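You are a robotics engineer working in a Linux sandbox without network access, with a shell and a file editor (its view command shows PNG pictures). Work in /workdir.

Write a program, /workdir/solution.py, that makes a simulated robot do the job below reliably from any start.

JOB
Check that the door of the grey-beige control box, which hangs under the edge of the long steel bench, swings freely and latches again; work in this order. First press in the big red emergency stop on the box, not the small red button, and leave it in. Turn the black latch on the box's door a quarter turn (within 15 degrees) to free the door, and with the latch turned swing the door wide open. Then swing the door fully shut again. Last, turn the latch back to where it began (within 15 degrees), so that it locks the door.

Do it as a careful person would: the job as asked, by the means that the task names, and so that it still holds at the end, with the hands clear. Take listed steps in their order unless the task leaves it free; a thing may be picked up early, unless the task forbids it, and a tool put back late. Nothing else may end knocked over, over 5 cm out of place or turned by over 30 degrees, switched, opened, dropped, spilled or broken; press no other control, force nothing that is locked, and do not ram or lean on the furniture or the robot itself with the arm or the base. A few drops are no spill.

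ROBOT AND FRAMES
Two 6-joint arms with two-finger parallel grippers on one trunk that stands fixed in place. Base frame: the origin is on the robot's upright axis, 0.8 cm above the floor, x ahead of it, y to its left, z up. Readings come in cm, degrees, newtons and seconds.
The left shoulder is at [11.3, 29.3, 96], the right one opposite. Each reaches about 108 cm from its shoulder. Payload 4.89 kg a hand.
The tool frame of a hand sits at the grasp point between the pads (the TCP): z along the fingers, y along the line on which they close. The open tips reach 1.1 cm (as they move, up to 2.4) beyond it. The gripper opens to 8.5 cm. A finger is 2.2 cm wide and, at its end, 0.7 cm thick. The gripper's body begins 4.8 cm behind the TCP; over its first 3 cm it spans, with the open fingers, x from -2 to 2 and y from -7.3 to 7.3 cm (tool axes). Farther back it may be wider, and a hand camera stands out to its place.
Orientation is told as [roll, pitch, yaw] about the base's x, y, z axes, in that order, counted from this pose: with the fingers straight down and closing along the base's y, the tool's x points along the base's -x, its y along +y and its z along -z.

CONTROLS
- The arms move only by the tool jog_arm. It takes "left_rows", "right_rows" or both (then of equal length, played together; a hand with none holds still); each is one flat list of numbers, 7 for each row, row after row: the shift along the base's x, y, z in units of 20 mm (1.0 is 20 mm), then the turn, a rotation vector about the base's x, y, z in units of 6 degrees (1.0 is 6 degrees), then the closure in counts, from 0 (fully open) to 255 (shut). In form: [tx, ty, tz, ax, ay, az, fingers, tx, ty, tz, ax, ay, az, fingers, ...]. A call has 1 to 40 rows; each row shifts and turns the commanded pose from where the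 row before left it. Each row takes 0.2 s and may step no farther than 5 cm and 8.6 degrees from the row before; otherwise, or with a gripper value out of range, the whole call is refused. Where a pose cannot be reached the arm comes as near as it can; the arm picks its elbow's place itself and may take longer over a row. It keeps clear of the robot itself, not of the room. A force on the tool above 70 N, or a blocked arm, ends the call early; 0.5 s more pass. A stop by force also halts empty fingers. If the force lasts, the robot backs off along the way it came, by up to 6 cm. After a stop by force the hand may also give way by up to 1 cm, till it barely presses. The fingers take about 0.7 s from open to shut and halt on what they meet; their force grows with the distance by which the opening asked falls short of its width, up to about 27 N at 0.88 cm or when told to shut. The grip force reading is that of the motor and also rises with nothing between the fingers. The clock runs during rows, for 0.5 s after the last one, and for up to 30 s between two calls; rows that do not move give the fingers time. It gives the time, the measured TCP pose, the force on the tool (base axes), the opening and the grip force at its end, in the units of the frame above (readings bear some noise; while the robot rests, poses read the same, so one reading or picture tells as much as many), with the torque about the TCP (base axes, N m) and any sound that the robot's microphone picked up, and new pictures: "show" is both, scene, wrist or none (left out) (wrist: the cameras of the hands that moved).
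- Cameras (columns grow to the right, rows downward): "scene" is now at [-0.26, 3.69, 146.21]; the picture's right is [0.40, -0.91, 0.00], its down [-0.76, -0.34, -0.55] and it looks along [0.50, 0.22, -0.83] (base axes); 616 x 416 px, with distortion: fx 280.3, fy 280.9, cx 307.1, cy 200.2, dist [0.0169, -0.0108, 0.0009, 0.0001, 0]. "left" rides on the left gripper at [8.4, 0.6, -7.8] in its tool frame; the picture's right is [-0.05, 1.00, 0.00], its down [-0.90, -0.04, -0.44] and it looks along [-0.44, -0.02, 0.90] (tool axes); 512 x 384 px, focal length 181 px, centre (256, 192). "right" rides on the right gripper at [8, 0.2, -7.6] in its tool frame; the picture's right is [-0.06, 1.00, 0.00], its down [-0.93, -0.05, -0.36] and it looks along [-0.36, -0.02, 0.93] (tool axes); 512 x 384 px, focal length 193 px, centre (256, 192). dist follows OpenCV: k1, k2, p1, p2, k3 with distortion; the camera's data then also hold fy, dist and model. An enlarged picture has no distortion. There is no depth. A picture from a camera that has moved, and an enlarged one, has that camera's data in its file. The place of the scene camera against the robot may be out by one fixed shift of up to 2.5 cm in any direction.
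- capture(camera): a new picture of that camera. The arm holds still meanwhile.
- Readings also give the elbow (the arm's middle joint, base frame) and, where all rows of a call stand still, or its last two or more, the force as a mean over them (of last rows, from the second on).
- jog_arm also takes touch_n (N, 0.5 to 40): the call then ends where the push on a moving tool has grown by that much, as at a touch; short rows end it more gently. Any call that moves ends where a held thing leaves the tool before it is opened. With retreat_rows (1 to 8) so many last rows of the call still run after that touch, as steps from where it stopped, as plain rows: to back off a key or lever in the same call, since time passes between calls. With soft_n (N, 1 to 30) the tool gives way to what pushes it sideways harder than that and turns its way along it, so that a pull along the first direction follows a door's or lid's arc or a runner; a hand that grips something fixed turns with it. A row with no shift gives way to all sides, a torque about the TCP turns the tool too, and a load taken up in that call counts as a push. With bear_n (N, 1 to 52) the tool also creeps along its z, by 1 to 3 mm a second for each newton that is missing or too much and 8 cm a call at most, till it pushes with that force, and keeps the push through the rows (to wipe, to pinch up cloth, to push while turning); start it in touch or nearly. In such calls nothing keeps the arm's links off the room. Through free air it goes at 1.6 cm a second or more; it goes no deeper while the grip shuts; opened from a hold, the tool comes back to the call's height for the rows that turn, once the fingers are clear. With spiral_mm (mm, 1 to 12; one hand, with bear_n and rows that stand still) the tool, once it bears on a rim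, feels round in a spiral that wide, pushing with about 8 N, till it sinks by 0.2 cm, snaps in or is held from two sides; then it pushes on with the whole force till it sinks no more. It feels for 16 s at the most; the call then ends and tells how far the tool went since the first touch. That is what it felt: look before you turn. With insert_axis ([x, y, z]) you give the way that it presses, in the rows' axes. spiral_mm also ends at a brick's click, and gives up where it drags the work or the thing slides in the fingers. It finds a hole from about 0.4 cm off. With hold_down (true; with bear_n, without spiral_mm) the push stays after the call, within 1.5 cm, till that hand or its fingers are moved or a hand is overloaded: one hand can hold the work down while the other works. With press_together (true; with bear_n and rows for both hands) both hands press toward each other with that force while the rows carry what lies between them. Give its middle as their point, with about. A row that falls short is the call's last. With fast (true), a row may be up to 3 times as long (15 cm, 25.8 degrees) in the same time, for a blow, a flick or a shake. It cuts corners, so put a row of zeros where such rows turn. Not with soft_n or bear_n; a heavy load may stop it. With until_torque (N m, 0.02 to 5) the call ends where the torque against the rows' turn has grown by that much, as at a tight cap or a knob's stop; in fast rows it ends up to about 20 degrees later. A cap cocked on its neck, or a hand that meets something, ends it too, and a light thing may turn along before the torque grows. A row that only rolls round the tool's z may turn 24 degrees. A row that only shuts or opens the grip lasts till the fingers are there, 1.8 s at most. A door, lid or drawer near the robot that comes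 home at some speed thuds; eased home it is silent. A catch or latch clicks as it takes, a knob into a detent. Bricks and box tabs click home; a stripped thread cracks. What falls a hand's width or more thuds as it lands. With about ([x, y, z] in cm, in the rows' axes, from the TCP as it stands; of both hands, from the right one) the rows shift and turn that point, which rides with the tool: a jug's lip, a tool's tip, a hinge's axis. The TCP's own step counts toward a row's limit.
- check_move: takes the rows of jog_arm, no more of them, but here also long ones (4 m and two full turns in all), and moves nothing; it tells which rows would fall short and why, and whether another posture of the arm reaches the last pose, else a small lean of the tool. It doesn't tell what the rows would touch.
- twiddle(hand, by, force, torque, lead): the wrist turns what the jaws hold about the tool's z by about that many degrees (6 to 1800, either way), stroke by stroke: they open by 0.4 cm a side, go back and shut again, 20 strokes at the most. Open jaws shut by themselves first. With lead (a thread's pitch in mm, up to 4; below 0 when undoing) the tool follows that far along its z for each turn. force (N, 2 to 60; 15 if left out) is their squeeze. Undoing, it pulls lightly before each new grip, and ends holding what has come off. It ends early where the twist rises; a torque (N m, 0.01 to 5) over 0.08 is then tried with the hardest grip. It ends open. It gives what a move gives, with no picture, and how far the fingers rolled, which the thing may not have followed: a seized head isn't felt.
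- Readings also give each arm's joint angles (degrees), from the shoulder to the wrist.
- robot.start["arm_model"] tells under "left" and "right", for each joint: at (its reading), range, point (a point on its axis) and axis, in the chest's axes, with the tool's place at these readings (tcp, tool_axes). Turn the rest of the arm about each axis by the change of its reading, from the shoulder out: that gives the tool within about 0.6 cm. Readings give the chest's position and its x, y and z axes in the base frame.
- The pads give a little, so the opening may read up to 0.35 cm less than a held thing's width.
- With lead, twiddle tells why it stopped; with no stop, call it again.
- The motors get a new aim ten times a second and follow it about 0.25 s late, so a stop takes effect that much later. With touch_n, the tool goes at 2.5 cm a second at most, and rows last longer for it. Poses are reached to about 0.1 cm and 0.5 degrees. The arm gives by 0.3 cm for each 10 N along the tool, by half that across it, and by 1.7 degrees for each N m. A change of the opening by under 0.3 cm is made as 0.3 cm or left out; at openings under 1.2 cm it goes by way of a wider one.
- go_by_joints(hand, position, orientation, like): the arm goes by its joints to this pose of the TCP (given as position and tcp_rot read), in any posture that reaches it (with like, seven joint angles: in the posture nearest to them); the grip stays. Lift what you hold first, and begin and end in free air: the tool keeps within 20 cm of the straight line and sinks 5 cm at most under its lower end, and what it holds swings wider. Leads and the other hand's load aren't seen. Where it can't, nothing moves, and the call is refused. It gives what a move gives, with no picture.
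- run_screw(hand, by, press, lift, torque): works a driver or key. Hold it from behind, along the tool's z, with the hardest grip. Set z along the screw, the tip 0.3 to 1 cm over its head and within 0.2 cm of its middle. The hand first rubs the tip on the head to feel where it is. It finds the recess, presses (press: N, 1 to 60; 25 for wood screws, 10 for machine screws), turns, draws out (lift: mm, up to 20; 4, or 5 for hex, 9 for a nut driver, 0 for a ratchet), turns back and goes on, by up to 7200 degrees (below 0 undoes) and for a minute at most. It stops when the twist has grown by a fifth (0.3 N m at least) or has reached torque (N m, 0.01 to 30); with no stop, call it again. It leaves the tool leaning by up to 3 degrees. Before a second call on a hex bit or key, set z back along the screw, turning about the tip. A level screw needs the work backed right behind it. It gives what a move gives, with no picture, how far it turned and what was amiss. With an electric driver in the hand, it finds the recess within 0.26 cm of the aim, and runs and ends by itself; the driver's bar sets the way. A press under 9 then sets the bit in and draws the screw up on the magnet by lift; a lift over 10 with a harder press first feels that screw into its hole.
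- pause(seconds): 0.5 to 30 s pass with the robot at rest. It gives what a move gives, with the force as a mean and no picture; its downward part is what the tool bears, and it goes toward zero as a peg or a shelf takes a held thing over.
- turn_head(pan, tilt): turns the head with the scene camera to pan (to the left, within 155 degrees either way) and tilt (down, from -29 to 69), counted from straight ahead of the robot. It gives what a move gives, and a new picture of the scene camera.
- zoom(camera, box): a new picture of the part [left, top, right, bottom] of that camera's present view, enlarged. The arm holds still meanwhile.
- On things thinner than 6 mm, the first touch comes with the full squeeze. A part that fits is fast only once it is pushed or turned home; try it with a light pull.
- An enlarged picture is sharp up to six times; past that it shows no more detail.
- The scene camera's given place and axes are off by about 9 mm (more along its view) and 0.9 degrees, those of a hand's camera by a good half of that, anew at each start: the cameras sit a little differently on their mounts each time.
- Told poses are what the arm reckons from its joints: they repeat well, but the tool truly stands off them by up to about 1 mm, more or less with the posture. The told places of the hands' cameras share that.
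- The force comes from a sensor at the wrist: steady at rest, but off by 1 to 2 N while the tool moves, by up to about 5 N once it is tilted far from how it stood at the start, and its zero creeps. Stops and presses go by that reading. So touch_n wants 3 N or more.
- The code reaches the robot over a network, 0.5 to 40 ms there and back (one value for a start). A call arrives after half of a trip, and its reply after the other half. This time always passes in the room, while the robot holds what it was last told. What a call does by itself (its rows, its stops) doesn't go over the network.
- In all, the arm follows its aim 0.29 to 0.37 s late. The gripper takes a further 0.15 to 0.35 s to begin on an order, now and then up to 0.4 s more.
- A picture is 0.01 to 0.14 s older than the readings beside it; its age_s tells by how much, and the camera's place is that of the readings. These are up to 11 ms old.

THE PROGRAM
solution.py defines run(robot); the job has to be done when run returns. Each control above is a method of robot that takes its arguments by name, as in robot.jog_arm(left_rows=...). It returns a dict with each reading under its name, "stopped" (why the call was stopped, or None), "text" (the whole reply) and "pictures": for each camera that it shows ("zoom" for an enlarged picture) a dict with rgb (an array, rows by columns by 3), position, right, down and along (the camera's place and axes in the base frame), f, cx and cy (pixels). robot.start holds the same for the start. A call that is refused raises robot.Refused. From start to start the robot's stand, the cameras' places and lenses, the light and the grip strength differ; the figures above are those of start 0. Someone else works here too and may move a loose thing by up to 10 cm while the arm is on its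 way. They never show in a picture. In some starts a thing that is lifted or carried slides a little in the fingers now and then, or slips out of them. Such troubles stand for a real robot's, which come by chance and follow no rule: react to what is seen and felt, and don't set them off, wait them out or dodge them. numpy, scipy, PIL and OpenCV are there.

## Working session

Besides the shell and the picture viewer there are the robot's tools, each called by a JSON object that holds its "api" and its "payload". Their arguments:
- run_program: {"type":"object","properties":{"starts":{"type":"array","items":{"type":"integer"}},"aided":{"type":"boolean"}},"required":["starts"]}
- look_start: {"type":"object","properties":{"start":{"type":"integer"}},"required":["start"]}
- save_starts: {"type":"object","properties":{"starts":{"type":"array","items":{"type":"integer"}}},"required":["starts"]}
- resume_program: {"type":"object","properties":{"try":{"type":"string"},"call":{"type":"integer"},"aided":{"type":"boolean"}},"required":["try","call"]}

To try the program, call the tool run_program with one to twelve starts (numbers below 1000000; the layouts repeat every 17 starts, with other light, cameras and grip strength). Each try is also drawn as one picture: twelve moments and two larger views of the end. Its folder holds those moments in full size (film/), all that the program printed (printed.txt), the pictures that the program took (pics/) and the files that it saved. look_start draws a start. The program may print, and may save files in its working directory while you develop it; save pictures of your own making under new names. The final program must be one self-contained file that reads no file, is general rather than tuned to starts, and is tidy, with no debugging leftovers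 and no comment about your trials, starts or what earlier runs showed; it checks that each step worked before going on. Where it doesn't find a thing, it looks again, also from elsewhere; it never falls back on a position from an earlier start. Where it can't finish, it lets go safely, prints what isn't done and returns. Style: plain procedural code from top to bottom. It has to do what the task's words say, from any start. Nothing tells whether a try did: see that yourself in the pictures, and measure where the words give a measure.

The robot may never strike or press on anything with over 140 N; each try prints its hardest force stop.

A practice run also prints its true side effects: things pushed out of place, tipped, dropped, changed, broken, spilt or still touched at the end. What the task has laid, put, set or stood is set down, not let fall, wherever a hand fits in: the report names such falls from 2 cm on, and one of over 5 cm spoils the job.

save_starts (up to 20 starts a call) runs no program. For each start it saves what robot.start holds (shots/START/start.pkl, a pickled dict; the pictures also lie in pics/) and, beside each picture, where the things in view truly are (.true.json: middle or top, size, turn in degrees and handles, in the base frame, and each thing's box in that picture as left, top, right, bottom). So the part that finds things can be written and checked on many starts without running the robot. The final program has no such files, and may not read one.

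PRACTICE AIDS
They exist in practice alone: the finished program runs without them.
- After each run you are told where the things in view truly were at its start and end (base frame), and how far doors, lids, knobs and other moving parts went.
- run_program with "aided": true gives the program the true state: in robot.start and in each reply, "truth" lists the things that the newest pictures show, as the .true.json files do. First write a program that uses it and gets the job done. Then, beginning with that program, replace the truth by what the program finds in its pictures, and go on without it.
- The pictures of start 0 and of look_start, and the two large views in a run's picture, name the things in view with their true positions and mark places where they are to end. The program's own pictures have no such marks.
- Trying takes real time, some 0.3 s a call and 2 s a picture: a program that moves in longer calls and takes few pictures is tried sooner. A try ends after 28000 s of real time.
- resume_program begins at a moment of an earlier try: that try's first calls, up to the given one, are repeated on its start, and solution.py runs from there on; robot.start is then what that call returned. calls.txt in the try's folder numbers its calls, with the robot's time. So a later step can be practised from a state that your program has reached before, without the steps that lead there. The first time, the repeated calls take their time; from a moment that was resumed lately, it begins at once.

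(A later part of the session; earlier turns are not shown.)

```bash
cd /workdir && cat sol.py && cat dbg.py && ls runs
```

```text
"""Press the control box's emergency stop, unlatch its door, swing it open and shut, and latch it again.

Lengths are in cm, angles in degrees. The box frame has its origin where the latch's axis meets the
shut door, x into the box, y to the left and z up.
"""
import cv2
import numpy as np
from scipy.spatial.transform import Rotation

X, Y, Z = np.eye(3)

# What is known of the box is one vector: its place, heading and relative size, how far its three moving
# parts have gone, and the mounting error (shift, turn) of the camera that measures it.
ORIGIN, YAW, SCALE, TRAVEL, LATCH, DOOR, SHIFT, TWIST = slice(0, 3), 3, 4, 5, 6, 7, slice(8, 11), slice(11, 14)

# The build of the box, in its own frame.
HINGE = np.array([0.0, -12.7, 0.0])
STOP_MIDDLE = np.array([-3.3, -6.3, 10.8])
STOP_FACE = np.array([-4.1, -6.3, 10.8])
BUTTON_FOOT = np.array([0.0, -1.7, 10.5])
BAR_MIDDLE = np.array([-2.0, 0.0, 0.0])
BAR_HALF = np.array([0.9, 0.55, 2.2])
DOOR_FACE = np.array([[0.05, -12.55, -15.95], [0.05, 4.0, -15.95], [0.05, 4.0, 3.6], [0.05, -12.55, 3.6]])

# The hands.
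FINGERS_DOWN = np.diag([-1.0, 1.0, -1.0])
FINGERTIP = 2.4                  # reach of the shut fingers beyond the TCP
ROLL_LIMIT = 174                 # the last joint ends just short of half a turn
SHUT, AJAR = 255, 160            # closures
BAR_GRIP = (0.9, 1.8)            # openings at which the latch's bar is held by its flanks
PARKED = np.array([34.0, 66.0, 100.0])

# Places of the working arm in the box frame. The survey lists points and rolls to look from; three will do.
WRIST_AT_WORK = [-32, -4, 0]
SURVEY = [([-27, -8, 2], 90), ([-25, -6, -3], 0), ([-25, -8, 4], 170),
          ([-29, -12, 0], 90), ([-28, -9, -2], 20), ([-28, -5, 5], 160)]

SURE, LIKELY = 0.5, 0.36         # likenesses of a view to the box
PRESSED = 0.55                   # travel of the stop from which it counts as in
QUARTER = 90                     # angle of the latch that frees the door
WIDE, CLOSED = 92, 1.5           # angles of the door
SWIVEL = 0.85                    # share of the door's turn that the hand does not follow

STOPPING = "pressing the emergency stop"
OPENING = "unlatching the door and swinging it open"
LATCHING = "shutting and latching the door"


class Unfinished(Exception):
    """A step could not be done."""


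# ---------------------------------------------------------------- geometry

def turn(axis, degrees):
    return Rotation.from_rotvec(np.radians(degrees) * axis).as_matrix()


def to_base(box, points):
    return box[ORIGIN] + np.asarray(points, float) @ turn(Z, box[YAW]).T


def swung(points, angle):
    """Where points that ride on the door lie once it is open by this angle."""
    return HINGE + (points - HINGE) @ turn(Z, angle).T


def ring(middle, radius):
    angles = np.linspace(0, 2 * np.pi, 24, endpoint=False)
    return middle + radius * (np.outer(np.cos(angles), Y) + np.outer(np.sin(angles), Z))


STOP_HEAD = np.vstack([ring(STOP_MIDDLE + 1.35 * np.sin(a) * X, 1.92 * np.cos(a)) for a in np.linspace(-1.2, 1.2, 9)])
BUTTON_CAP = np.vstack([ring(BUTTON_FOOT - out * X, 0.95) for out in (0.25, 1.4)])
LATCH_STEM = np.vstack([ring(-out * X, 1.05) for out in (0.0, 0.6)])
LATCH_BAR = np.array([BAR_MIDDLE + (2 * np.array(corner) - 1) * (BAR_HALF - 0.3 * (1 - axis))
                      for corner in np.ndindex(2, 2, 2) for axis in (X, Y, Z)])


def box_parts(box):
    """The visible parts, each as the corners of a convex body in the base frame."""
    parts = {"stop": STOP_HEAD + box[TRAVEL] * X,
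             "button": BUTTON_CAP,
             "bar": swung(LATCH_BAR @ turn(-X, box[LATCH]).T, box[DOOR]),
             "stem": swung(LATCH_STEM, box[DOOR]),
             "door": swung(DOOR_FACE, box[DOOR])}
    return {name: to_base(box, box[SCALE] * points) for name, points in parts.items()}


# ---------------------------------------------------------------- pictures

def camera_axes(pic):
    return np.column_stack([pic["right"], pic["down"], pic["along"]])


def project(pic, points, box=None):
    """Pixels of base-frame points; with a box, its camera correction is applied."""
    seen = (points - pic["position"]) @ camera_axes(pic)
    if box is not None:
        seen = (seen - box[SHIFT]) @ turn(box[TWIST], 1)
    return np.array([pic["cx"], pic["cy"]]) - 0.5 + pic["f"] * seen[:, :2] / np.maximum(seen[:, 2:], 0.5)


def rays(pic, pixels):
    flat = (np.atleast_2d(pixels) + 0.5 - [pic["cx"], pic["cy"]]) / pic["f"]
    lines = np.column_stack([flat, np.ones(len(flat))]) @ camera_axes(pic).T
    return lines / np.linalg.norm(lines, axis=1, keepdims=True)


def with_edges(pic):
    """The picture with gradient maps of its redness and of its darkness."""
    rgb = cv2.GaussianBlur(pic["rgb"].astype(np.float32), (0, 0), 1.3) + 8
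    red = np.clip((rgb[..., 0] - rgb[..., 1:].max(axis=2)) / rgb[..., 0], 0.15, 0.6)
    dark = -np.log(rgb.mean(axis=2))
    return {**pic, "red": np.dstack(np.gradient(red)[::-1]), "dark": np.dstack(np.gradient(dark)[::-1])}


def red_spots(pic):
    """Pixels of the small red patches in a picture, the lowest-lying directions first."""
    rgb = cv2.GaussianBlur(pic["rgb"].astype(np.float32), (0, 0), 0.7) + 8
    red = np.log(rgb[..., 0] / rgb[..., 1])
    red -= np.median(red) + 0.5 * np.maximum(np.log(rgb[..., 1] / rgb[..., 2]), 0)
    _, _, stats, middles = cv2.connectedComponentsWithStats((red > 0.25).astype(np.uint8))
    spots = []
    for i in np.argsort(-stats[:, cv2.CC_STAT_AREA]):
        if 2 <= stats[i, cv2.CC_STAT_AREA] <= 1500 and all(np.linalg.norm(middles[i] - s) > 9 for s in spots):
            spots.append(middles[i])
    return sorted(spots, key=lambda spot: rays(pic, spot)[0, 2])


def outlines(view, box):
    """Samples along each part's outline: (name, blend of the part's corners, pixels, outward normals)."""
    corners = {name: project(view, points, box).astype(np.float32) for name, points in box_parts(box).items()}
    stem = cv2.convexHull(corners["stem"])
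    found = []
    for name, count in (("stop", 32), ("button", 16), ("bar", 40), ("door", 80)):
        hull = cv2.convexHull(corners[name], returnPoints=False).ravel()
        after = np.roll(hull, -1)
        sides = corners[name][after] - corners[name][hull]
        lengths = np.linalg.norm(sides, axis=1) + 1e-6
        ends = np.cumsum(lengths)
        along = (np.arange(count) + 0.5) / count * ends[-1]
        side = np.searchsorted(ends, along)
        rest = (ends[side] - along) / lengths[side]
        blend = np.zeros((count, len(corners[name])))
        blend[np.arange(count), hull[side]] += rest
        blend[np.arange(count), after[side]] += 1 - rest
        pixels = blend @ corners[name]
        normals = sides[side, ::-1] * [1, -1] / lengths[side, None]
        keep = [name != "bar" or cv2.pointPolygonTest(stem, tuple(pixel), False) < 0 for pixel in pixels]
        if any(keep):
            found.append((name, blend[keep], pixels[keep], normals[keep]))
    return found


def edge_strength(view, name, pixels, normals):
    """How strongly an edge of this part's kind runs through pixels [sample, trial], across each normal."""
    field = view["red" if name in ("stop", "button") else "dark"]
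    slope = cv2.remap(field, pixels.astype(np.float32), None, cv2.INTER_LINEAR)
    across = -np.einsum("stk,sk->st", slope, normals)
    lengthwise = np.einsum("stk,sk->st", slope, normals[:, ::-1] * [1, -1])
    return (np.abs(across) if name == "door" else across) - np.abs(lengthwise)


def likeness(view, box, shifts=np.zeros((1, 2))):
    """How well the box's outlines lie on edges (about 0 to 1), for each shift in pixels."""
    strength = np.vstack([edge_strength(view, name, pixels[:, None] + shifts, normals)
                          for name, _, pixels, normals in outlines(view, box)])
    return np.mean(strength / (np.abs(strength) + 0.015), axis=0)


def bench_heading(view, sight):
    """The heading square to the picture's prevailing level lines, on the side that the sight line runs to."""
    size = np.linalg.norm(view["dark"], axis=2)
    rows, columns = np.nonzero(size > 0.03)
    pixels = np.column_stack([columns, rows])
    tangents = view["dark"][rows, columns, ::-1] * [1, -1] / size[rows, columns, None]
    planes = np.cross(rays(view, pixels), rays(view, pixels + tangents))
    bearing = np.degrees(np.arctan2(sight[1], sight[0]))
    offsets = (np.degrees(np.arctan2(planes[:, 1], planes[:, 0])) - bearing + 90) % 180 - 90
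    votes, bins = np.histogram(offsets, np.arange(-70, 70.1, 0.5), weights=np.minimum(size[rows, columns], 0.15))
    return bearing + bins[np.argmax(np.convolve(votes, np.hanning(9), "same"))] + 0.25


def search(view, box, sight, distances, spread):
    """Try the box with its stop at these distances along a sight line and up to spread cm beside it."""
    best = (-1.0, box)
    for distance in distances:
        trial = box.copy()
        trial[ORIGIN] += view["position"] + distance * sight - to_base(box, STOP_MIDDLE)
        pixel = project(view, to_base(trial, [STOP_MIDDLE]))[0]
        steps = np.linspace(-1, 1, 49) * spread * view["f"] / distance
        shifts = np.stack(np.meshgrid(steps, steps), axis=-1).reshape(-1, 2)
        scores = likeness(view, trial, shifts)
        if scores.max() > best[0]:
            line = rays(view, pixel + shifts[scores.argmax()])[0]
            trial[ORIGIN] += distance * (line * (sight @ view["along"]) / (line @ view["along"]) - sight)
            best = (scores.max(), trial)
    return best


def match_edges(view, box, reach):
    """Pair outline samples with the edges up to reach cm beside them."""
    cm_per_pixel = abs((box[ORIGIN] - view["position"]) @ view["along"]) / view["f"]
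    offsets = np.linspace(-1, 1, 41) * max(reach / cm_per_pixel, 2.5)
    nearness = np.exp(-np.linspace(-1.5, 1.5, 41) ** 2)[1:-1]
    matches = {}
    for name, blend, pixels, normals in outlines(view, box):
        strength = edge_strength(view, name, pixels[:, None] + offsets[:, None] * normals[:, None], normals)
        inner = strength[:, 1:-1]
        peaks = (inner > 0.012) & (inner >= strength[:, :-2]) & (inner >= strength[:, 2:])
        pick = np.argmax(peaks * np.minimum(inner, 0.06) * nearness, axis=1)
        targets = pixels + offsets[pick + 1, None] * normals
        keep = peaks.any(axis=1) & np.all((targets > 3) & (targets < np.array(view["rgb"].shape[1::-1]) - 4), axis=1)
        matches[name] = (blend[keep], targets[keep], normals[keep] * cm_per_pixel)
    return matches


def misfits(views, box):
    parts = box_parts(box)
    return np.concatenate([np.sum((blend @ project(view, parts[name], box) - targets) * normals, axis=1)
                           for view in views for name, (blend, targets, normals) in view["matches"].items()])


def fit(views, guess, loose, slack=0.06):
    """Fit the box to the views' matched edges. loose lists (entry of the box, how far its guess may be off)."""
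    leeway = np.zeros(len(guess))
    for entry, amount in loose:
        leeway[entry] = amount
    axes = np.diag(leeway)[leeway > 0]
    gone = np.zeros(len(axes))
    for tolerance in slack * np.array([30, 8, 3, 1, 1, 1]):
        box = guess + gone @ axes
        errors = misfits(views, box)
        slopes = np.column_stack([(misfits(views, box + 0.01 * axis) - errors) / 0.01 for axis in axes])
        weighted = slopes.T / (1 + (errors / tolerance) ** 2) / 0.1 ** 2
        gone -= np.linalg.solve(weighted @ slopes + np.eye(len(axes)), weighted @ errors + gone)
    return guess + gone @ axes


def recognise(view, guess, spread):
    """Find the box within spread cm of a guess in one view. Gives (likeness, box) and keeps the view's matches."""
    sight = to_base(guess, STOP_MIDDLE) - view["position"]
    distance = np.linalg.norm(sight)
    _, found = search(view, guess, sight / distance, distance + np.arange(-spread, spread + 0.1, 0.5), spread)
    box = found
    for reach in (0.7, 0.5, 0.3, 0.2, 0.15):
        view["matches"] = match_edges(view, box, reach)
        box = fit([view], found, [(ORIGIN, 2), (YAW, 3), (TWIST, 1), (LATCH, 20), (TRAVEL, 1)], 0.35 * reach)
    return likeness(view, box)[0], box


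# ---------------------------------------------------------------- moving an arm

def tool_axes(pitch, roll):
    """Fingers along +x and pitched down; the camera is on top at roll 0, right at 90 and below at 180."""
    return turn(Y, pitch) @ np.column_stack([Z, -Y, X]) @ turn(Z, roll)


def pose_at(box, point, axes):
    return to_base(box, point), turn(Z, box[YAW]) @ axes


def backed(pose, distance):
    return pose[0] - distance * pose[1][:, 2], pose[1]


def read_pose(reply, hand):
    told = Rotation.from_euler("xyz", reply[hand + "_tcp_rot"], degrees=True)
    return np.array(reply[hand + "_position"], float), told.as_matrix() @ FINGERS_DOWN


def difference(start, end):
    """The shift and the rotation vector that lead from one pose to another."""
    return end[0] - start[0], Rotation.from_matrix(end[1] @ start[1].T).as_rotvec(degrees=True)


def rows_between(start, end, grip, step, spin):
    shift, twist = difference(start, end)
    count = max(1, int(np.ceil(max(np.linalg.norm(shift) / step, np.linalg.norm(twist) / spin))))
    return [[*(shift / count / 2), *(twist / count / 6), grip]] * count


def still(grip):
    return [[0, 0, 0, 0, 0, 0, grip]] * 2


def sense(arm, reply):
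    hand = arm["hand"]
    arm.update(pose=read_pose(reply, hand), force=np.array(reply[hand + "_ft_force"]), opening=reply[hand + "_opening"])


def jog(robot, arm, rows, **options):
    """Play any number of rows. Gives why they were stopped, or None."""
    for first in range(0, len(rows), 40):
        flat = [float(value) for row in rows[first:first + 40] for value in row]
        reply = robot.jog_arm(**{arm["hand"] + "_rows": flat}, **options)
        sense(arm, reply)
        if reply["stopped"]:
            return reply["stopped"]
    return None


def move(robot, arm, pose, grip=SHUT):
    """Go to a pose through free air, stopping at any touch."""
    for _ in range(3):
        stopped = jog(robot, arm, rows_between(arm["pose"], pose, grip, 2.5, 6) + still(grip), touch_n=14)
        shift, twist = difference(arm["pose"], pose)
        if not stopped and np.linalg.norm(shift) < 0.2 and np.linalg.norm(twist) < 1:
            break
    if stopped or np.linalg.norm(shift) > 1 or np.linalg.norm(twist) > 3:
        raise Unfinished(f"the {arm['hand']} hand did not get to {np.round(pose[0], 1)}: {stopped or 'out of reach'}")
    arm["aim"] = pose


def creep(robot, arm, direction, distance, force):
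    """Go slowly with shut fingers till they push with this force. Gives whether they did."""
    end = (arm["pose"][0] + distance * direction, arm["pose"][1])
    return bool(jog(robot, arm, rows_between(arm["pose"], end, SHUT, 0.1, 6), touch_n=force))


def guide(robot, arm, poses, step=0.6, **options):
    """Lead the held latch through these poses, and check that it came along."""
    rows = []
    for pose in poses:
        rows += rows_between(arm["aim"], pose, SHUT, step, 4)
        arm["aim"] = pose
    stopped = jog(robot, arm, rows + still(SHUT), **options)
    shift, twist = difference(arm["pose"], arm["aim"])
    if not BAR_GRIP[0] < arm["opening"] < BAR_GRIP[1]:
        raise Unfinished("the latch is not between the fingers")
    if stopped or np.linalg.norm(shift) > 1.3 or np.linalg.norm(twist) > 6:
        raise Unfinished(f"the latch did not follow: {stopped or 'the hand fell short'}")


def let_go(robot, arm):
    """Open the fingers and draw them straight back."""
    jog(robot, arm, still(AJAR))
    jog(robot, arm, rows_between(arm["pose"], backed(arm["pose"], 6), AJAR, 1, 6) + still(AJAR), touch_n=14)


# ---------------------------------------------------------------- finding the box

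def enlarge(robot, camera, pic, pixels):
    """An enlarged picture of the part of pic that holds these pixels."""
    size = np.array(pic["rgb"].shape[1::-1])
    low, high = np.clip(pixels.min(axis=0), 0, size), np.clip(pixels.max(axis=0), 0, size)
    half = size / 2 * np.clip(((high - low) / size).max(), 1 / 6, 0.95)
    middle = np.clip((low + high) / 2, half, size - half)
    part = [int(value) for value in (*(middle - half), *(middle + half))]
    return with_edges(robot.zoom(camera=camera, box=part)["pictures"]["zoom"])


def clear_the_view(robot, arms):
    """Lift both hands above the shoulders and swing them out to the sides."""
    for arm in arms:
        position, axes = arm["pose"]
        move(robot, arm, (np.array([position[0], position[1], max(position[2], PARKED[2])]), axes))
    for arm in sorted(arms, key=lambda arm: -arm["side"] * arm["pose"][0][1]):
        move(robot, arm, (PARKED * [1, arm["side"], 1], FINGERS_DOWN))


def spot_box(robot, camera, pic):
    """Examine a picture's red spots for the front of the box. Gives the best (likeness, box)."""
    best = (0.0, None)
    for spot in red_spots(pic)[:5]:
        sight = rays(pic, spot)[0]
        distances = [d for d in np.geomspace(50, 170, 100) if pic["position"][2] + d * sight[2] > 25]
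        view = enlarge(robot, camera, pic, spot + np.array([[-56, -56], [56, 56]]))
        guess = np.zeros(14)
        guess[SCALE], guess[YAW] = 1, bench_heading(view, sight)
        best = max(best, search(view, guess, sight, distances, 5), key=lambda found: found[0])
        if best[0] > SURE:
            break
    return best


def find_box(robot):
    """A rough place of the box, from the head's camera or else from those of the hands."""
    best = (0.0, None)
    ahead = robot.start["head pan, tilt"][0]
    for camera, pan in [("scene", ahead), ("left", None), ("right", None)] + [("scene", p) for p in (0, -45, 45, -90, 90)]:
        reply = robot.capture(camera=camera) if pan is None else robot.turn_head(pan=pan, tilt=47)
        best = max(best, spot_box(robot, camera, reply["pictures"][camera]), key=lambda found: found[0])
        if best[0] > SURE:
            break
    if best[0] < LIKELY:
        raise Unfinished("the control box was not found")
    return best[1]


def look(robot, arm, box, point, roll):
    """An enlarged view of the box's front from the hand, with the fingers at a point of the box frame."""
    move(robot, arm, pose_at(box, point, tool_axes(0, roll)))
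    pic = robot.capture(camera=arm["hand"])["pictures"][arm["hand"]]
    front = [[-2, y, z] for y in (-17, 8) for z in (-20, 17)]
    return enlarge(robot, arm["hand"], pic, project(pic, to_base(box, [*front, *swung(DOOR_FACE, box[DOOR])])))


def face_box(robot, arm, box):
    """Bring the wrist above the hand, as low work needs it, and lower the hand in front of the bench."""
    side = arm["side"]
    told = Rotation.from_matrix(tool_axes(50, 90) @ FINGERS_DOWN).as_euler("xyz", degrees=True)
    sense(arm, robot.go_by_joints(hand=arm["hand"], position=[44, 40 * side, 98], orientation=told.tolist(),
                                  like=[-20, 10, 0, 120, -10, -70, -90 * side]))
    move(robot, arm, pose_at(box, [-29, -8, 36], tool_axes(40, 90)))


def measure_box(robot, arm, rough):
    """Fit the box to views at different rolls of the hand, which also shows how the camera sits on it."""
    views, box = [], rough
    for point, roll in SURVEY:
        view = look(robot, arm, box, point, roll)
        if recognise(view, box, 3 if views else 7)[0] > SURE:
            views.append(view)
            box = fit(views, rough, [(ORIGIN, 5), (YAW, 3), (SCALE, 0.04), (LATCH, 20), (SHIFT, 0.6), (TWIST, 0.6)])
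        if len(views) >= 3 and np.median(np.abs(misfits(views, box))) < 0.08:
            return box, views
    raise Unfinished("the control box could not be measured from close by")


def inspect(robot, arm, box):
    """The box with its door, latch and stop as they are now seen to stand."""
    aside = -8 - 8 * np.sin(np.radians(box[DOOR]))
    for point in ([-23, aside, 1], [-27, aside - 3, -2], [-27, aside + 4, 3]):
        view = look(robot, arm, box, point, 90)
        seen = box.copy()
        for entry, values in ((TRAVEL, np.arange(0, 1.3, 0.1)), (DOOR, np.arange(0, 105, 0.5)), (LATCH, np.arange(-20, 110, 3))):
            trials = np.tile(seen, (len(values), 1))
            trials[:, entry] = values
            seen = max(trials, key=lambda trial: likeness(view, trial)[0])
        for reach in (0.4, 0.2):
            view["matches"] = match_edges(view, seen, reach)
            seen = fit([view], seen, [(TRAVEL, 0.5), (DOOR, 3), (LATCH, 10)])
        if likeness(view, seen)[0] > LIKELY:
            return seen
    raise Unfinished("the door and its latch could not be made out")


# ---------------------------------------------------------------- working the box

def press_stop(robot, arm, box):
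    """Push the mushroom head in from a little below, harder each time till it is seen to stay in."""
    touching = backed(pose_at(box, box[SCALE] * STOP_FACE, tool_axes(-12, 100)), FINGERTIP)
    for force in (15, 28, 40):
        move(robot, arm, backed(touching, 16))
        move(robot, arm, backed(touching, 2.5))
        creep(robot, arm, turn(Z, box[YAW]) @ X, 6.5, force)
        move(robot, arm, backed(touching, 8))
        box = inspect(robot, arm, box)
        if box[TRAVEL] > PRESSED:
            return box
    raise Unfinished("the emergency stop does not stay in")


def grip_pose(box, door, latch):
    """Where the hand holds the latch. There is no room for it to turn with the door, so the bar swivels
    between the pads, and the fingertips draw back along it to stay clear of its stem."""
    axes = turn(Z, door) @ tool_axes(0, min(180 - latch, ROLL_LIMIT)) @ turn(Y, SWIVEL * door)
    bar = box[SCALE] * swung(BAR_MIDDLE, door) - 0.15 * min(door / 45, 1) * axes[:, 0]
    return backed(pose_at(box, bar, axes), FINGERTIP - 0.55 + 0.85 * (door / 90) ** 2)


def feel_depth(robot, arm, box, views):
    """Correct the box's distance by a light touch on the front of the latch."""
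    inward = turn(Z, box[YAW]) @ X
    front = to_base(box, box[SCALE] * (BAR_MIDDLE - BAR_HALF * X))
    touching = backed((front, grip_pose(box, 0, box[LATCH])[1]), FINGERTIP)
    move(robot, arm, (to_base(box, [-14, -4, 0]), touching[1]))
    move(robot, arm, backed(touching, 2.5))
    if not creep(robot, arm, inward, 5, 5):
        raise Unfinished("the latch was not felt where it is seen")
    felt = box.copy()
    felt[ORIGIN] += inward * ((arm["pose"][0] - touching[0]) @ inward)
    move(robot, arm, backed(arm["pose"], 1.5))
    for view in views:
        view["matches"].pop("stop", None)
    return fit(views, felt, [(SHIFT, 2)])


def take_latch(robot, arm, box):
    holding = grip_pose(box, box[DOOR], box[LATCH])
    before = backed(holding, 3 + box[DOOR] / 20)
    move(robot, arm, (arm["pose"][0], holding[1]), AJAR)
    move(robot, arm, before, AJAR)
    move(robot, arm, holding, AJAR)
    arm["unloaded"] = arm["force"]
    jog(robot, arm, still(SHUT))
    guide(robot, arm, [])


def turn_latch(robot, arm, box, angle, press=0.0):
    """Turn the held latch to an angle, with the hand aimed press cm deeper to keep the door on its seat."""
    angles = np.linspace(box[LATCH], angle, 2 + int(abs(angle - box[LATCH]) / 3.5))[1:]
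    box[LATCH] = angle
    guide(robot, arm, [backed(grip_pose(box, box[DOOR], a), -press) for a in angles], until_torque=1.2)


def swing_door(robot, arm, box, angle, step=0.6):
    """Swing the door to an angle by its latch, checking the hold along the way."""
    for goal in np.linspace(box[DOOR], angle, 2 + int(abs(angle - box[DOOR]) / 24))[1:]:
        angles = np.linspace(box[DOOR], goal, 2 + int(abs(goal - box[DOOR]) / 2))[1:]
        box[DOOR] = goal
        guide(robot, arm, [grip_pose(box, a, box[LATCH]) for a in angles], step, touch_n=35)


def shut_door(robot, arm, box):
    """Ease the door home. Gives how much deeper the hand had to aim till it felt the door's seat."""
    swing_door(robot, arm, box, min(box[DOOR], 5))
    swing_door(robot, arm, box, 0, step=0.1)
    home = grip_pose(box, 0, box[LATCH])
    inward = home[1][:, 2]
    for press in np.arange(0.15, 1.1, 0.15):
        before = arm["pose"][0]
        guide(robot, arm, [backed(home, -press)])
        if (arm["unloaded"] - arm["force"]) @ inward > 7 and (arm["pose"][0] - before) @ inward < 0.06:
            return press
    raise Unfinished("the door was not felt to come home")


def work_door(robot, arm, box, began, todo):
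    """With one hold on the latch, do what is left of unlatching, opening, shutting and latching."""
    take_latch(robot, arm, box)
    if OPENING in todo or box[DOOR] > 0:
        turn_latch(robot, arm, box, QUARTER)
    if OPENING in todo:
        swing_door(robot, arm, box, WIDE)
        todo.remove(OPENING)
    press = shut_door(robot, arm, box)
    turn_latch(robot, arm, box, began, press)


def check_door(robot, arm, box, todo):
    """Work the door and look at the result; after a lost hold, go on from how things are seen to stand."""
    began = box[LATCH]
    for _ in range(4):
        if box[DOOR] < CLOSED:
            box[DOOR] = 0
        try:
            work_door(robot, arm, box, began, todo)
        except Unfinished as trouble:
            print(f"Letting go to look again: {trouble}")
        let_go(robot, arm)
        box = inspect(robot, arm, box)
        if OPENING in todo and box[DOOR] > WIDE - 8:
            todo.remove(OPENING)
        if OPENING not in todo and box[DOOR] < CLOSED and abs(box[LATCH] - began) < 11:
            todo.remove(LATCHING)
            return box
    raise Unfinished(f"the door stands at {box[DOOR]:.0f} degrees and its latch at {box[LATCH]:.0f}")


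def run(robot):
    arms = [{"hand": "left", "side": 1}, {"hand": "right", "side": -1}]
    for arm in arms:
        sense(arm, robot.start)
    todo = [STOPPING, OPENING, LATCHING]
    worker = None
    try:
        clear_the_view(robot, arms)
        box = find_box(robot)
        worker = max(arms, key=lambda arm: arm["side"] * to_base(box, WRIST_AT_WORK)[1])
        face_box(robot, worker, box)
        box, views = measure_box(robot, worker, box)
        box = press_stop(robot, worker, box)
        todo.remove(STOPPING)
        box = feel_depth(robot, worker, box, views)
        box = check_door(robot, worker, box, todo)
        if box[TRAVEL] < PRESSED:
            todo.append(STOPPING)
            raise Unfinished("the emergency stop has come out again")
        print(f"Done: stop in by {box[TRAVEL]:.1f} cm, door at {box[DOOR]:.1f} degrees, latch at {box[LATCH]:.1f}.")
    except (Unfinished, robot.Refused) as trouble:
        print(f"Stopped: {trouble}. Not done: {'; '.join(todo)}.")
        if worker is not None:
            let_go(robot, worker)


def _wrap(name):
    f=globals()[name]
    def g(*a,**k):
        r=f(*a,**k)
        with open('log.txt','a') as o:
            np.set_printoptions(precision=2,suppress=True,linewidth=250)
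            if name=='sense':
                q=a[1]; print('S',a[0]['hand'],q['clock'],*a[0]['pose'][0],*a[0]['force'],a[0]['opening'],q.get('heard'),str(q['stopped'])[:70],file=o)
            elif name in('search','recognise'): print(name,round(float(r[0]),2),*r[1][:8],file=o)
            elif name=='measure_box': print(name,round(float(np.median(np.abs(misfits(r[1],r[0])))),3),*r[0][:8],file=o)
            else: print(name,0,*r[:8],file=o)
        return r
    globals()[name]=g
for _n in ('sense','search','recognise','find_box','measure_box','inspect','feel_depth'): _wrap(_n)
002_start0
003_start0
004_start0
005_start0
007_start0
008_start14
008_start16
008_start6
008_start9
009_start11
009_start23
009_start3
```

```bash
cd /workdir && for d in runs/009_*; do echo == $d; cat $d/log.txt; cat $d/printed.txt; done
```

```text
== runs/009_start11
S left 0.0 45.08 52.78 80.05 0.0 0.0 0.0 8.52 None None
S right 0.0 60.01 5.0 77.94 0.0 0.0 0.0 8.52 None None
S left 9.1 45.03 52.71 99.96 0.2 0.2 -0.2 0.0 None None
S right 18.9 59.97 4.97 99.98 -0.2 0.1 -0.7 0.0 None None
S left 26.9 34.0 66.03 100.01 0.2 0.1 -0.1 0.0 None None
S right 58.2 33.92 -65.93 100.0 0.0 0.2 -0.1 0.0 None None
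search 0.18 43.421350093057875 -48.53539710445342 72.75909721561251 8.318863102194037 1.0 0.0 0.0 0.0
search 0.59 88.27223374898307 32.6755952287083 53.2779588856674 -5.142470177230972 1.0 0.0 0.0 0.0
find_box 0 88.27223374898307 32.6755952287083 53.2779588856674 -5.142470177230972 1.0 0.0 0.0 0.0
S left 66.4 43.98 39.99 97.99 0.6 0.4 0.6 0.0 None None
S left 76.0 58.7 27.31 89.24 -0.6 1.3 0.0 0.0 None None
S left 90.6 60.67 27.16 55.23 -0.7 1.3 0.1 0.0 None None
search 0.79 92.21427347741607 35.59197884003499 53.180750739121606 -5.142470177230972 1.0 0.0 0.0 0.0
recognise 0.85 91.62558265683599 35.5043197799984 52.73171351289009 -4.66128127914053 1.0 -0.121347907883807 0.38714156928683074 0.0
S left 95.6 65.73 31.49 49.82 -1.0 1.2 -0.3 0.0 None None
search 0.84 91.22238800312023 35.25970530318457 52.91668474271108 -4.794265979749075 0.9899754111734227 0.0 0.3260609193107882 0.0
recognise 0.85 91.21239497962571 35.26300607202194 52.68974412241912 -6.217888900079671 0.9899754111734227 -0.02064155827136677 0.8365762160119725 0.0
S left 102.7 65.49 29.83 57.12 -0.4 1.3 -0.5 0.0 None None
S left 103.9 65.32 29.57 56.9 -0.3 1.8 -0.5 0.0 None None
search 0.77 90.99609453768659 35.38254597591889 53.00270260648602 -5.394213800171694 0.9844174947858884 0.0 0.5724920485292997 0.0
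recognise 0.8 91.08897366192973 35.379192207219525 52.58613576855544 -5.71983585380538 0.9844174947858884 0.00775777085755062 0.3819361563568792 0.0
measure_box 0.036 91.6205976343368 35.358986336672835 52.94688527146205 -5.527328963228458 1.000355566425283 0.0 0.5179945022472728 0.0
S left 107.7 69.05 31.23 59.92 -1.0 1.9 -0.9 0.0 None None
S left 114.1 82.14 29.98 62.74 -1.3 1.6 -1.0 0.0 None None
S left 122.5 85.41 29.68 62.71 -2.4 1.9 -0.5 0.0 click stopped in row 39 (left hand): the force on the tool changed by as muc
S left 127.0 76.89 30.5 61.63 -0.6 1.4 -0.7 0.0 None None
S left 132.8 67.93 29.6 53.9 -0.2 1.5 0.1 0.0 None None
inspect 0 91.6205976343368 35.358986336672835 52.94688527146205 -5.527328963228458 1.000355566425283 0.8935482358603483 1.2330025455756424 -0.0017953079975512702
S left 137.9 77.3 32.68 52.91 -0.7 1.3 -0.5 0.0 None None
S left 141.9 83.84 36.02 52.96 -1.2 1.4 -0.4 0.0 None None
S left 148.0 86.29 35.83 52.96 -1.3 1.3 -0.1 0.0 None stopped in row 28 (left hand): the force on the tool changed by as muc
S left 149.6 84.81 35.97 52.97 -0.4 1.2 0.0 0.0 None None
feel_depth 0 91.57068134948624 35.36381675917305 52.94688527146205 -5.527328963228458 1.000355566425283 0.8935482358603483 1.2330025455756424 -0.0017953079975512702
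S left 150.8 84.81 35.95 52.96 -0.4 1.3 -0.3 3.2 None None
S left 152.1 84.79 36.06 52.99 -0.1 1.6 -0.1 3.2 None None
S left 154.3 87.7 35.72 52.87 -0.6 1.6 0.1 3.2 None None
S left 155.7 87.7 35.77 52.86 -0.6 3.5 0.4 1.28 None None
S left 156.7 87.7 35.77 52.86 -0.3 4.1 0.4 1.28 None None
S left 162.9 87.7 35.79 52.85 -0.6 4.7 -0.3 1.32 None None
S left 166.4 82.69 34.4 52.84 2.0 3.1 -0.1 1.28 None None
S left 169.8 78.55 31.17 52.88 3.7 1.9 -0.5 1.28 None None
S left 173.2 75.84 26.58 52.85 5.0 1.8 -1.4 1.28 None None
S left 176.6 74.96 21.25 52.86 3.8 4.7 -0.5 1.28 None None
S left 179.9 75.34 26.1 52.84 -6.0 -0.6 0.1 1.28 None None
S left 183.1 77.72 30.75 52.84 -10.8 6.9 -0.1 1.28 None None
S left 186.3 81.65 34.14 52.84 -8.9 10.1 -0.1 1.28 None None
S left 189.5 86.38 35.79 52.83 -4.6 8.4 -0.4 1.28 None None
S left 193.0 87.51 35.89 52.85 -4.3 9.1 -0.6 1.28 None None
S left 194.2 87.64 35.91 52.84 -5.6 8.9 -0.7 1.28 None None
S left 195.4 87.64 35.91 52.84 -10.8 9.0 -1.1 1.28 None None
S left 201.7 87.61 35.79 52.96 -11.3 6.1 3.1 1.32 None None
S left 203.6 87.61 35.81 52.96 -0.8 1.6 0.0 3.2 None None
S left 207.0 82.02 36.24 52.93 -0.8 1.5 -0.3 3.16 None None
S left 214.3 67.89 29.62 53.9 -0.7 1.7 -0.4 0.0 None None
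inspect 0 91.57068134948624 35.36381675917305 52.94688527146205 -5.527328963228458 1.000355566425283 0.917974518378152 7.306609268259291 0.22761150370791003
Done: stop in by 0.9 cm, door at 0.2 degrees, latch at 7.3.
== runs/009_start23
S left 0.0 58.9 -10.42 83.84 0.0 0.0 0.0 8.51 None None
S right 0.0 40.17 -57.32 81.41 0.0 0.0 0.0 8.51 None None
S left 7.5 58.86 -10.43 99.99 0.9 0.0 -0.4 0.0 None None
S right 16.1 40.13 -57.27 99.98 0.1 0.0 -0.4 0.0 None None
S right 21.5 34.03 -66.03 99.99 0.7 0.2 -0.5 0.0 None None
S left 54.9 34.11 66.1 100.0 -0.1 0.2 0.2 0.0 None None
search 0.6 80.35388947374199 -60.95145231825695 53.98892765187679 -51.16996888232555 1.0 0.0 0.0 0.0
find_box 0 80.35388947374199 -60.95145231825695 53.98892765187679 -51.16996888232555 1.0 0.0 0.0 0.0
S right 61.8 44.04 -40.01 97.99 0.5 0.1 0.7 0.0 None None
S right 68.8 55.85 -43.3 89.98 0.0 0.0 0.7 0.0 None None
S right 83.5 57.3 -44.95 55.98 -0.5 -0.1 0.6 0.0 None None
search 0.68 77.53541986415523 -59.14588142146717 52.028914102190505 -51.16996888232555 1.0 0.0 0.0 0.0
recognise 0.81 77.75848639407519 -59.14730399587069 52.1276442743088 -51.12870291698125 1.0 -0.0007054127435350578 0.21058396695880882 0.0
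S right 88.1 57.61 -43.65 49.04 -0.3 -0.1 0.6 0.0 None None
search 0.77 78.36681647610334 -59.09040045309105 52.345361915728546 -51.13213940690026 1.0060951182569595 0.0 0.23852576732893652 0.0
recognise 0.79 78.2986466791646 -58.91438979736476 52.35564426467244 -50.864318769740166 1.0060951182569595 0.09666999862957257 0.4598536279293697 0.0
S right 95.4 56.12 -44.56 56.01 -0.7 0.2 0.6 0.0 None None
search 0.74 78.09005029957116 -58.847328666432155 51.97932877771374 -50.86293993081463 1.0006468373354893 0.0 0.20641747700312155 0.0
recognise 0.75 78.12413816824649 -58.82103976973133 52.23961770977143 -51.48929381278509 1.0006468373354893 0.053314110311362795 0.8000592506780313 0.0
measure_box 0.034 78.16115323199136 -58.919895943730126 51.99126436765427 -50.952845528838616 1.0021026563119135 0.0 0.3792068474283388 0.0
S right 99.3 59.35 -45.71 59.02 -0.6 -0.3 0.4 0.0 None None
S right 105.8 67.63 -56.01 61.78 -1.1 -0.1 0.7 0.0 None None
S right 114.4 69.92 -59.04 61.76 -4.3 3.8 1.3 0.0 click None
S right 116.5 69.92 -59.02 61.76 -2.6 2.2 0.6 0.0 None stopped in row 7 (right hand): the force on the tool changed by as muc
S right 121.2 64.32 -51.93 60.67 0.0 0.2 0.5 0.0 None None
S right 127.1 57.51 -46.04 53.0 -0.3 -0.1 0.8 0.0 None None
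inspect 0 78.16115323199136 -58.919895943730126 51.99126436765427 -50.952845528838616 1.0021026563119135 0.8585329650001152 0.913001122883916 0.45935771691790916
S right 132.3 66.14 -50.52 51.87 -0.5 0.1 0.6 0.0 None None
S right 136.4 73.29 -52.89 52.04 -0.7 -0.3 0.9 0.0 None None
S right 143.6 75.01 -55.21 52.0 -0.6 0.7 0.7 0.0 None stopped in row 33 (right hand): the force on the tool changed by as mu
S right 145.3 74.07 -54.05 52.02 -0.2 0.0 0.5 0.0 None None
feel_depth 0 78.4382030728871 -59.26144886459017 51.99126436765427 -50.952845528838616 1.0021026563119135 0.8585329650001152 0.913001122883916 0.45935771691790916
S right 146.6 74.07 -54.06 52.01 -0.1 0.1 0.6 3.18 None None
S right 147.9 74.09 -53.9 52.03 -0.2 0.2 0.7 3.18 None None
S right 150.2 76.05 -56.27 52.0 -0.6 0.3 0.2 3.18 None None
S right 151.9 76.01 -56.29 52.0 -1.3 -1.6 0.4 1.29 None None
S right 153.0 76.01 -56.29 52.0 -2.3 -1.1 0.5 1.29 None None
S right 159.3 76.02 -56.27 51.96 -1.0 0.9 1.3 1.29 None None
S right 162.8 71.7 -53.73 51.97 3.3 -3.2 1.0 1.29 None None
S right 166.3 66.53 -52.95 51.97 4.6 -4.1 0.6 1.29 None None
S right 169.8 61.24 -54.21 51.98 4.7 -2.4 1.2 1.33 None None
S right 173.3 56.86 -57.22 51.99 5.8 -2.0 1.0 1.33 None None
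S right 176.6 60.55 -54.23 51.97 -5.3 1.4 2.7 1.29 None None
S right 179.9 65.47 -52.67 51.96 -5.0 7.1 2.4 1.29 None None
S right 183.2 70.65 -53.03 51.96 -1.5 10.0 0.6 1.29 None None
S right 186.4 75.17 -55.24 51.96 0.7 8.2 1.1 1.29 None None
S right 189.9 76.03 -55.94 51.98 1.3 8.1 0.9 1.29 None None
S right 191.2 76.14 -56.04 51.96 1.9 8.1 1.1 1.29 None None
S right 192.5 76.18 -56.09 51.96 -0.5 9.7 1.3 1.29 None None
S right 193.8 76.17 -56.09 51.96 -2.1 12.6 2.1 1.29 None None
S right 200.1 76.01 -56.26 52.21 -9.1 7.6 9.2 1.29 None None
S right 202.0 76.01 -56.26 52.2 0.0 0.3 1.1 3.15 None None
S right 205.5 72.51 -52.0 51.99 -0.2 -0.3 0.8 3.15 None None
S right 212.9 57.69 -46.42 52.95 0.2 -0.1 1.0 0.0 None None
inspect 0 78.4382030728871 -59.26144886459017 51.99126436765427 -50.952845528838616 1.0021026563119135 0.8589489246832848 6.141059004783373 0.5157169368683457
Done: stop in by 0.9 cm, door at 0.5 degrees, latch at 6.1.
== runs/009_start3
S left 0.0 58.51 51.01 85.63 0.0 0.0 0.0 8.51 None None
S right 0.0 60.08 -6.12 81.24 0.0 0.0 0.0 8.51 None None
S left 6.8 58.43 50.98 100.01 -0.7 -0.5 -0.2 0.0 None None
S right 15.4 60.0 -6.12 99.98 0.1 -0.5 -0.4 0.0 None None
S left 28.0 34.04 66.0 100.02 -0.4 -0.5 -0.5 0.0 None None
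S right 55.2 34.18 -66.05 100.0 0.1 0.3 0.0 0.0 None None
search 0.35 74.35387644777677 21.942380946557922 53.060941065932674 1.2003105871218036 1.0 0.0 0.0 0.0
search 0.37 75.33039913168429 22.61036764370993 51.99581294867545 1.581317666022258 1.0 0.0 0.0 0.0
search 0.25 46.70254321237104 -60.300843102417325 73.51482815638919 1.3394201040895126 1.0 0.0 0.0 0.0
search 0.05 102.6005398490362 83.43831982347378 86.30707823179196 88.74849352729234 1.0 0.0 0.0 0.0
search 0.09 107.23350947333819 -122.20156081492428 88.1739779329158 2.5025332368580067 1.0 0.0 0.0 0.0
search 0.4 76.40144066203231 24.074301135461656 50.607236924036165 0.28965321310321457 1.0 0.0 0.0 0.0
search 0.7 75.42028733586206 23.78146973251544 51.47705355256045 0.2517454072816889 1.0 0.0 0.0 0.0
find_box 0 75.42028733586206 23.78146973251544 51.47705355256045 0.2517454072816889 1.0 0.0 0.0 0.0
S left 70.0 43.99 39.93 97.99 -2.8 -1.3 0.7 0.0 None None
S left 81.9 46.39 15.7 87.42 -3.6 -1.6 -0.2 0.0 None None
S left 96.6 48.54 15.64 53.6 -5.7 -2.7 0.6 0.0 None None
search 0.68 74.55637814655215 24.299283626349503 52.54036369914536 0.2517454072816889 1.0 0.0 0.0 0.0
recognise 0.75 74.4918751195337 24.2452869637354 53.321861959595964 -0.6269946699733129 1.0 0.04764164171506438 0.1663293768412386 0.0
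S left 101.5 49.48 18.61 50.05 -4.6 -2.8 0.8 0.0 None None
search 0.8 74.50747559040356 24.414828843132675 53.06425293747075 -0.6372074598248629 1.0014652371845574 0.0 0.18766531246725954 0.0
recognise 0.8 74.58694610512823 24.460399553545738 53.37441110450577 -0.6805921428809533 1.0014652371845574 0.010180745401269614 0.16478982071877563 0.0
S left 108.7 49.52 16.83 57.0 -5.3 -2.0 -0.4 0.0 None None
search 0.76 74.64882114828265 24.321307801494445 52.91947662595413 -1.061639100749023 1.0030301807526614 0.0 0.10567743547715083 0.0
recognise 0.74 74.62575250596059 24.333295934225312 53.45747821579106 -1.8454383733294857 1.0030301807526614 0.030463601355753232 0.9289500867868629 0.0
measure_box 0.034 74.38400809054617 24.28066622919345 52.91883516887479 -1.053580189006127 0.9992500245393734 0.0 0.3389719634909407 0.0
S left 112.5 52.14 18.41 59.88 -6.3 -1.9 0.8 0.0 None None
S left 118.9 65.39 18.16 62.69 -5.8 -2.3 0.9 0.0 None None
S left 126.9 68.37 18.14 62.66 -8.0 -2.6 0.6 0.0 click stopped in row 37 (left hand): the force on the tool changed by as muc
S left 131.3 60.07 18.3 61.58 -4.8 -1.6 1.3 0.0 None None
S left 137.1 51.21 16.68 53.96 -5.0 -2.5 0.9 0.0 None None
inspect 0 74.38400809054617 24.28066622919345 52.91883516887479 -1.053580189006127 0.9992500245393734 0.925706693045495 0.3180359402230143 0.14851093182180206
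S left 142.4 60.35 20.57 52.84 -5.1 -3.0 1.3 0.0 None None
S left 146.4 66.6 24.43 52.91 -5.6 -2.7 0.9 0.0 None None
S left 151.9 68.75 24.4 52.98 -6.0 -3.8 0.8 0.0 None stopped in row 25 (left hand): the force on the tool changed by as muc
S left 153.6 67.26 24.43 53.0 -4.7 -2.9 0.4 0.0 None None
feel_depth 0 74.0466403788684 24.28687059552784 52.91883516887479 -1.053580189006127 0.9992500245393734 0.925706693045495 0.3180359402230143 0.14851093182180206
S left 154.8 67.25 24.42 52.98 -4.8 -1.7 0.1 3.18 None None
S left 156.1 67.28 24.42 52.89 -4.5 -2.7 0.3 3.18 None None
S left 158.3 70.15 24.41 52.97 -5.5 -2.5 0.7 3.18 None None
S left 160.0 70.14 24.38 52.98 -5.6 -2.6 1.2 1.33 None None
S left 161.0 70.14 24.38 52.98 -5.7 -2.1 0.7 1.33 None None
S left 167.3 70.14 24.4 52.95 -4.8 -2.6 0.1 1.33 None None
S left 170.7 65.43 22.69 52.94 -1.2 -1.1 0.4 1.29 None None
S left 174.2 61.5 19.23 52.95 1.0 0.4 0.4 1.29 None None
S left 177.7 59.11 14.42 52.94 1.6 0.2 1.0 1.33 None None
S left 181.1 58.59 9.09 52.96 2.3 2.1 0.4 1.33 None None
S left 184.4 58.68 13.84 52.93 -7.0 -6.3 0.2 1.29 None None
S left 187.6 60.57 18.59 52.95 -14.5 -1.1 3.0 1.29 None None
S left 190.9 64.13 22.31 52.93 -15.6 3.2 3.7 1.29 None None
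S left 194.1 68.81 24.39 52.95 -11.7 6.1 3.0 1.29 None None
S left 197.6 69.9 24.62 52.93 -11.6 5.5 3.8 1.29 None None
S left 198.8 70.09 24.63 52.95 -11.1 6.3 2.3 1.29 None None
S left 200.1 70.11 24.61 52.95 -15.2 5.4 3.7 1.29 None None
S left 206.3 70.13 24.38 53.18 -14.2 -0.4 7.7 1.33 None None
S left 208.2 70.13 24.38 53.18 -5.2 -2.9 0.4 3.15 None None
S left 211.7 64.46 24.4 52.92 -5.2 -2.0 0.6 3.15 None None
S left 218.9 50.93 16.78 53.9 -5.4 -2.6 0.4 0.0 None None
inspect 0 74.0466403788684 24.28687059552784 52.91883516887479 -1.053580189006127 0.9992500245393734 0.8919002007434184 6.89248298596266 0.6383892017096654
Done: stop in by 0.9 cm, door at 0.6 degrees, latch at 6.9.
```

```bash
cd /workdir && ls runs/009_start3 runs/009_start3/pics runs/009_start3/film; cat runs/009_start3/calls.txt | head -70
```

```text
runs/009_start3:
calls.txt
film
film.png
log.txt
pics
printed.txt
solution.py

runs/009_start3/film:
00_0s.png
01_15s.png
02_55s.png
03_62s.png
04_82s.png
05_109s.png
06_119s.png
07_137s.png
08_155s.png
09_178s.png
10_198s.png
11_219s.png

runs/009_start3/pics:
000_left.json
000_left.png
000_right.json
000_right.png
000_scene.json
000_scene.png
009_scene.json
009_scene.png
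010_zoom.json
010_zoom.png
011_zoom.json
011_zoom.png
012_zoom.json
012_zoom.png
013_zoom.json
013_zoom.png
014_zoom.json
014_zoom.png
016_left.json
016_left.png
017_zoom.json
017_zoom.png
018_zoom.json
018_zoom.png
025_left.json
025_left.png
026_zoom.json
026_zoom.png
028_left.json
028_left.png
029_zoom.json
029_zoom.png
032_left.json
032_left.png
033_zoom.json
033_zoom.png
042_left.json
042_left.png
043_zoom.json
043_zoom.png
076_left.json
076_left.png
077_zoom.json
077_zoom.png
1 6.8 s jog_arm
2 15.4 s jog_arm
3 28.0 s jog_arm
4 55.2 s jog_arm
5 56.3 s turn_head
6 56.3 s zoom
7 57.8 s zoom
8 59.1 s zoom
9 60.6 s zoom
10 62.0 s zoom
11 63.6 s capture
12 63.6 s zoom
13 64.9 s zoom
14 70.0 s go_by_joints
15 81.9 s jog_arm
16 96.6 s jog_arm
17 96.6 s capture
18 96.6 s zoom
19 101.5 s jog_arm
20 101.5 s capture
21 101.5 s zoom
22 108.7 s jog_arm
23 108.7 s capture
24 108.7 s zoom
25 112.5 s jog_arm
26 118.9 s jog_arm
27 126.9 s jog_arm
28 131.3 s jog_arm
29 137.1 s jog_arm
30 137.1 s capture
31 137.1 s zoom
32 142.4 s jog_arm
33 146.4 s jog_arm
34 151.9 s jog_arm
35 153.6 s jog_arm
36 154.8 s jog_arm
37 156.1 s jog_arm
38 158.3 s jog_arm
39 160.0 s jog_arm
40 161.0 s jog_arm
41 167.3 s jog_arm
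42 170.7 s jog_arm
43 174.2 s jog_arm
44 177.7 s jog_arm
45 181.1 s jog_arm
46 184.4 s jog_arm
47 187.6 s jog_arm
48 190.9 s jog_arm
49 194.1 s jog_arm
50 197.6 s jog_arm
51 198.8 s jog_arm
52 200.1 s jog_arm
53 206.3 s jog_arm
54 208.2 s jog_arm
55 211.7 s jog_arm
56 218.9 s jog_arm
57 218.9 s capture
58 218.9 s zoom
```

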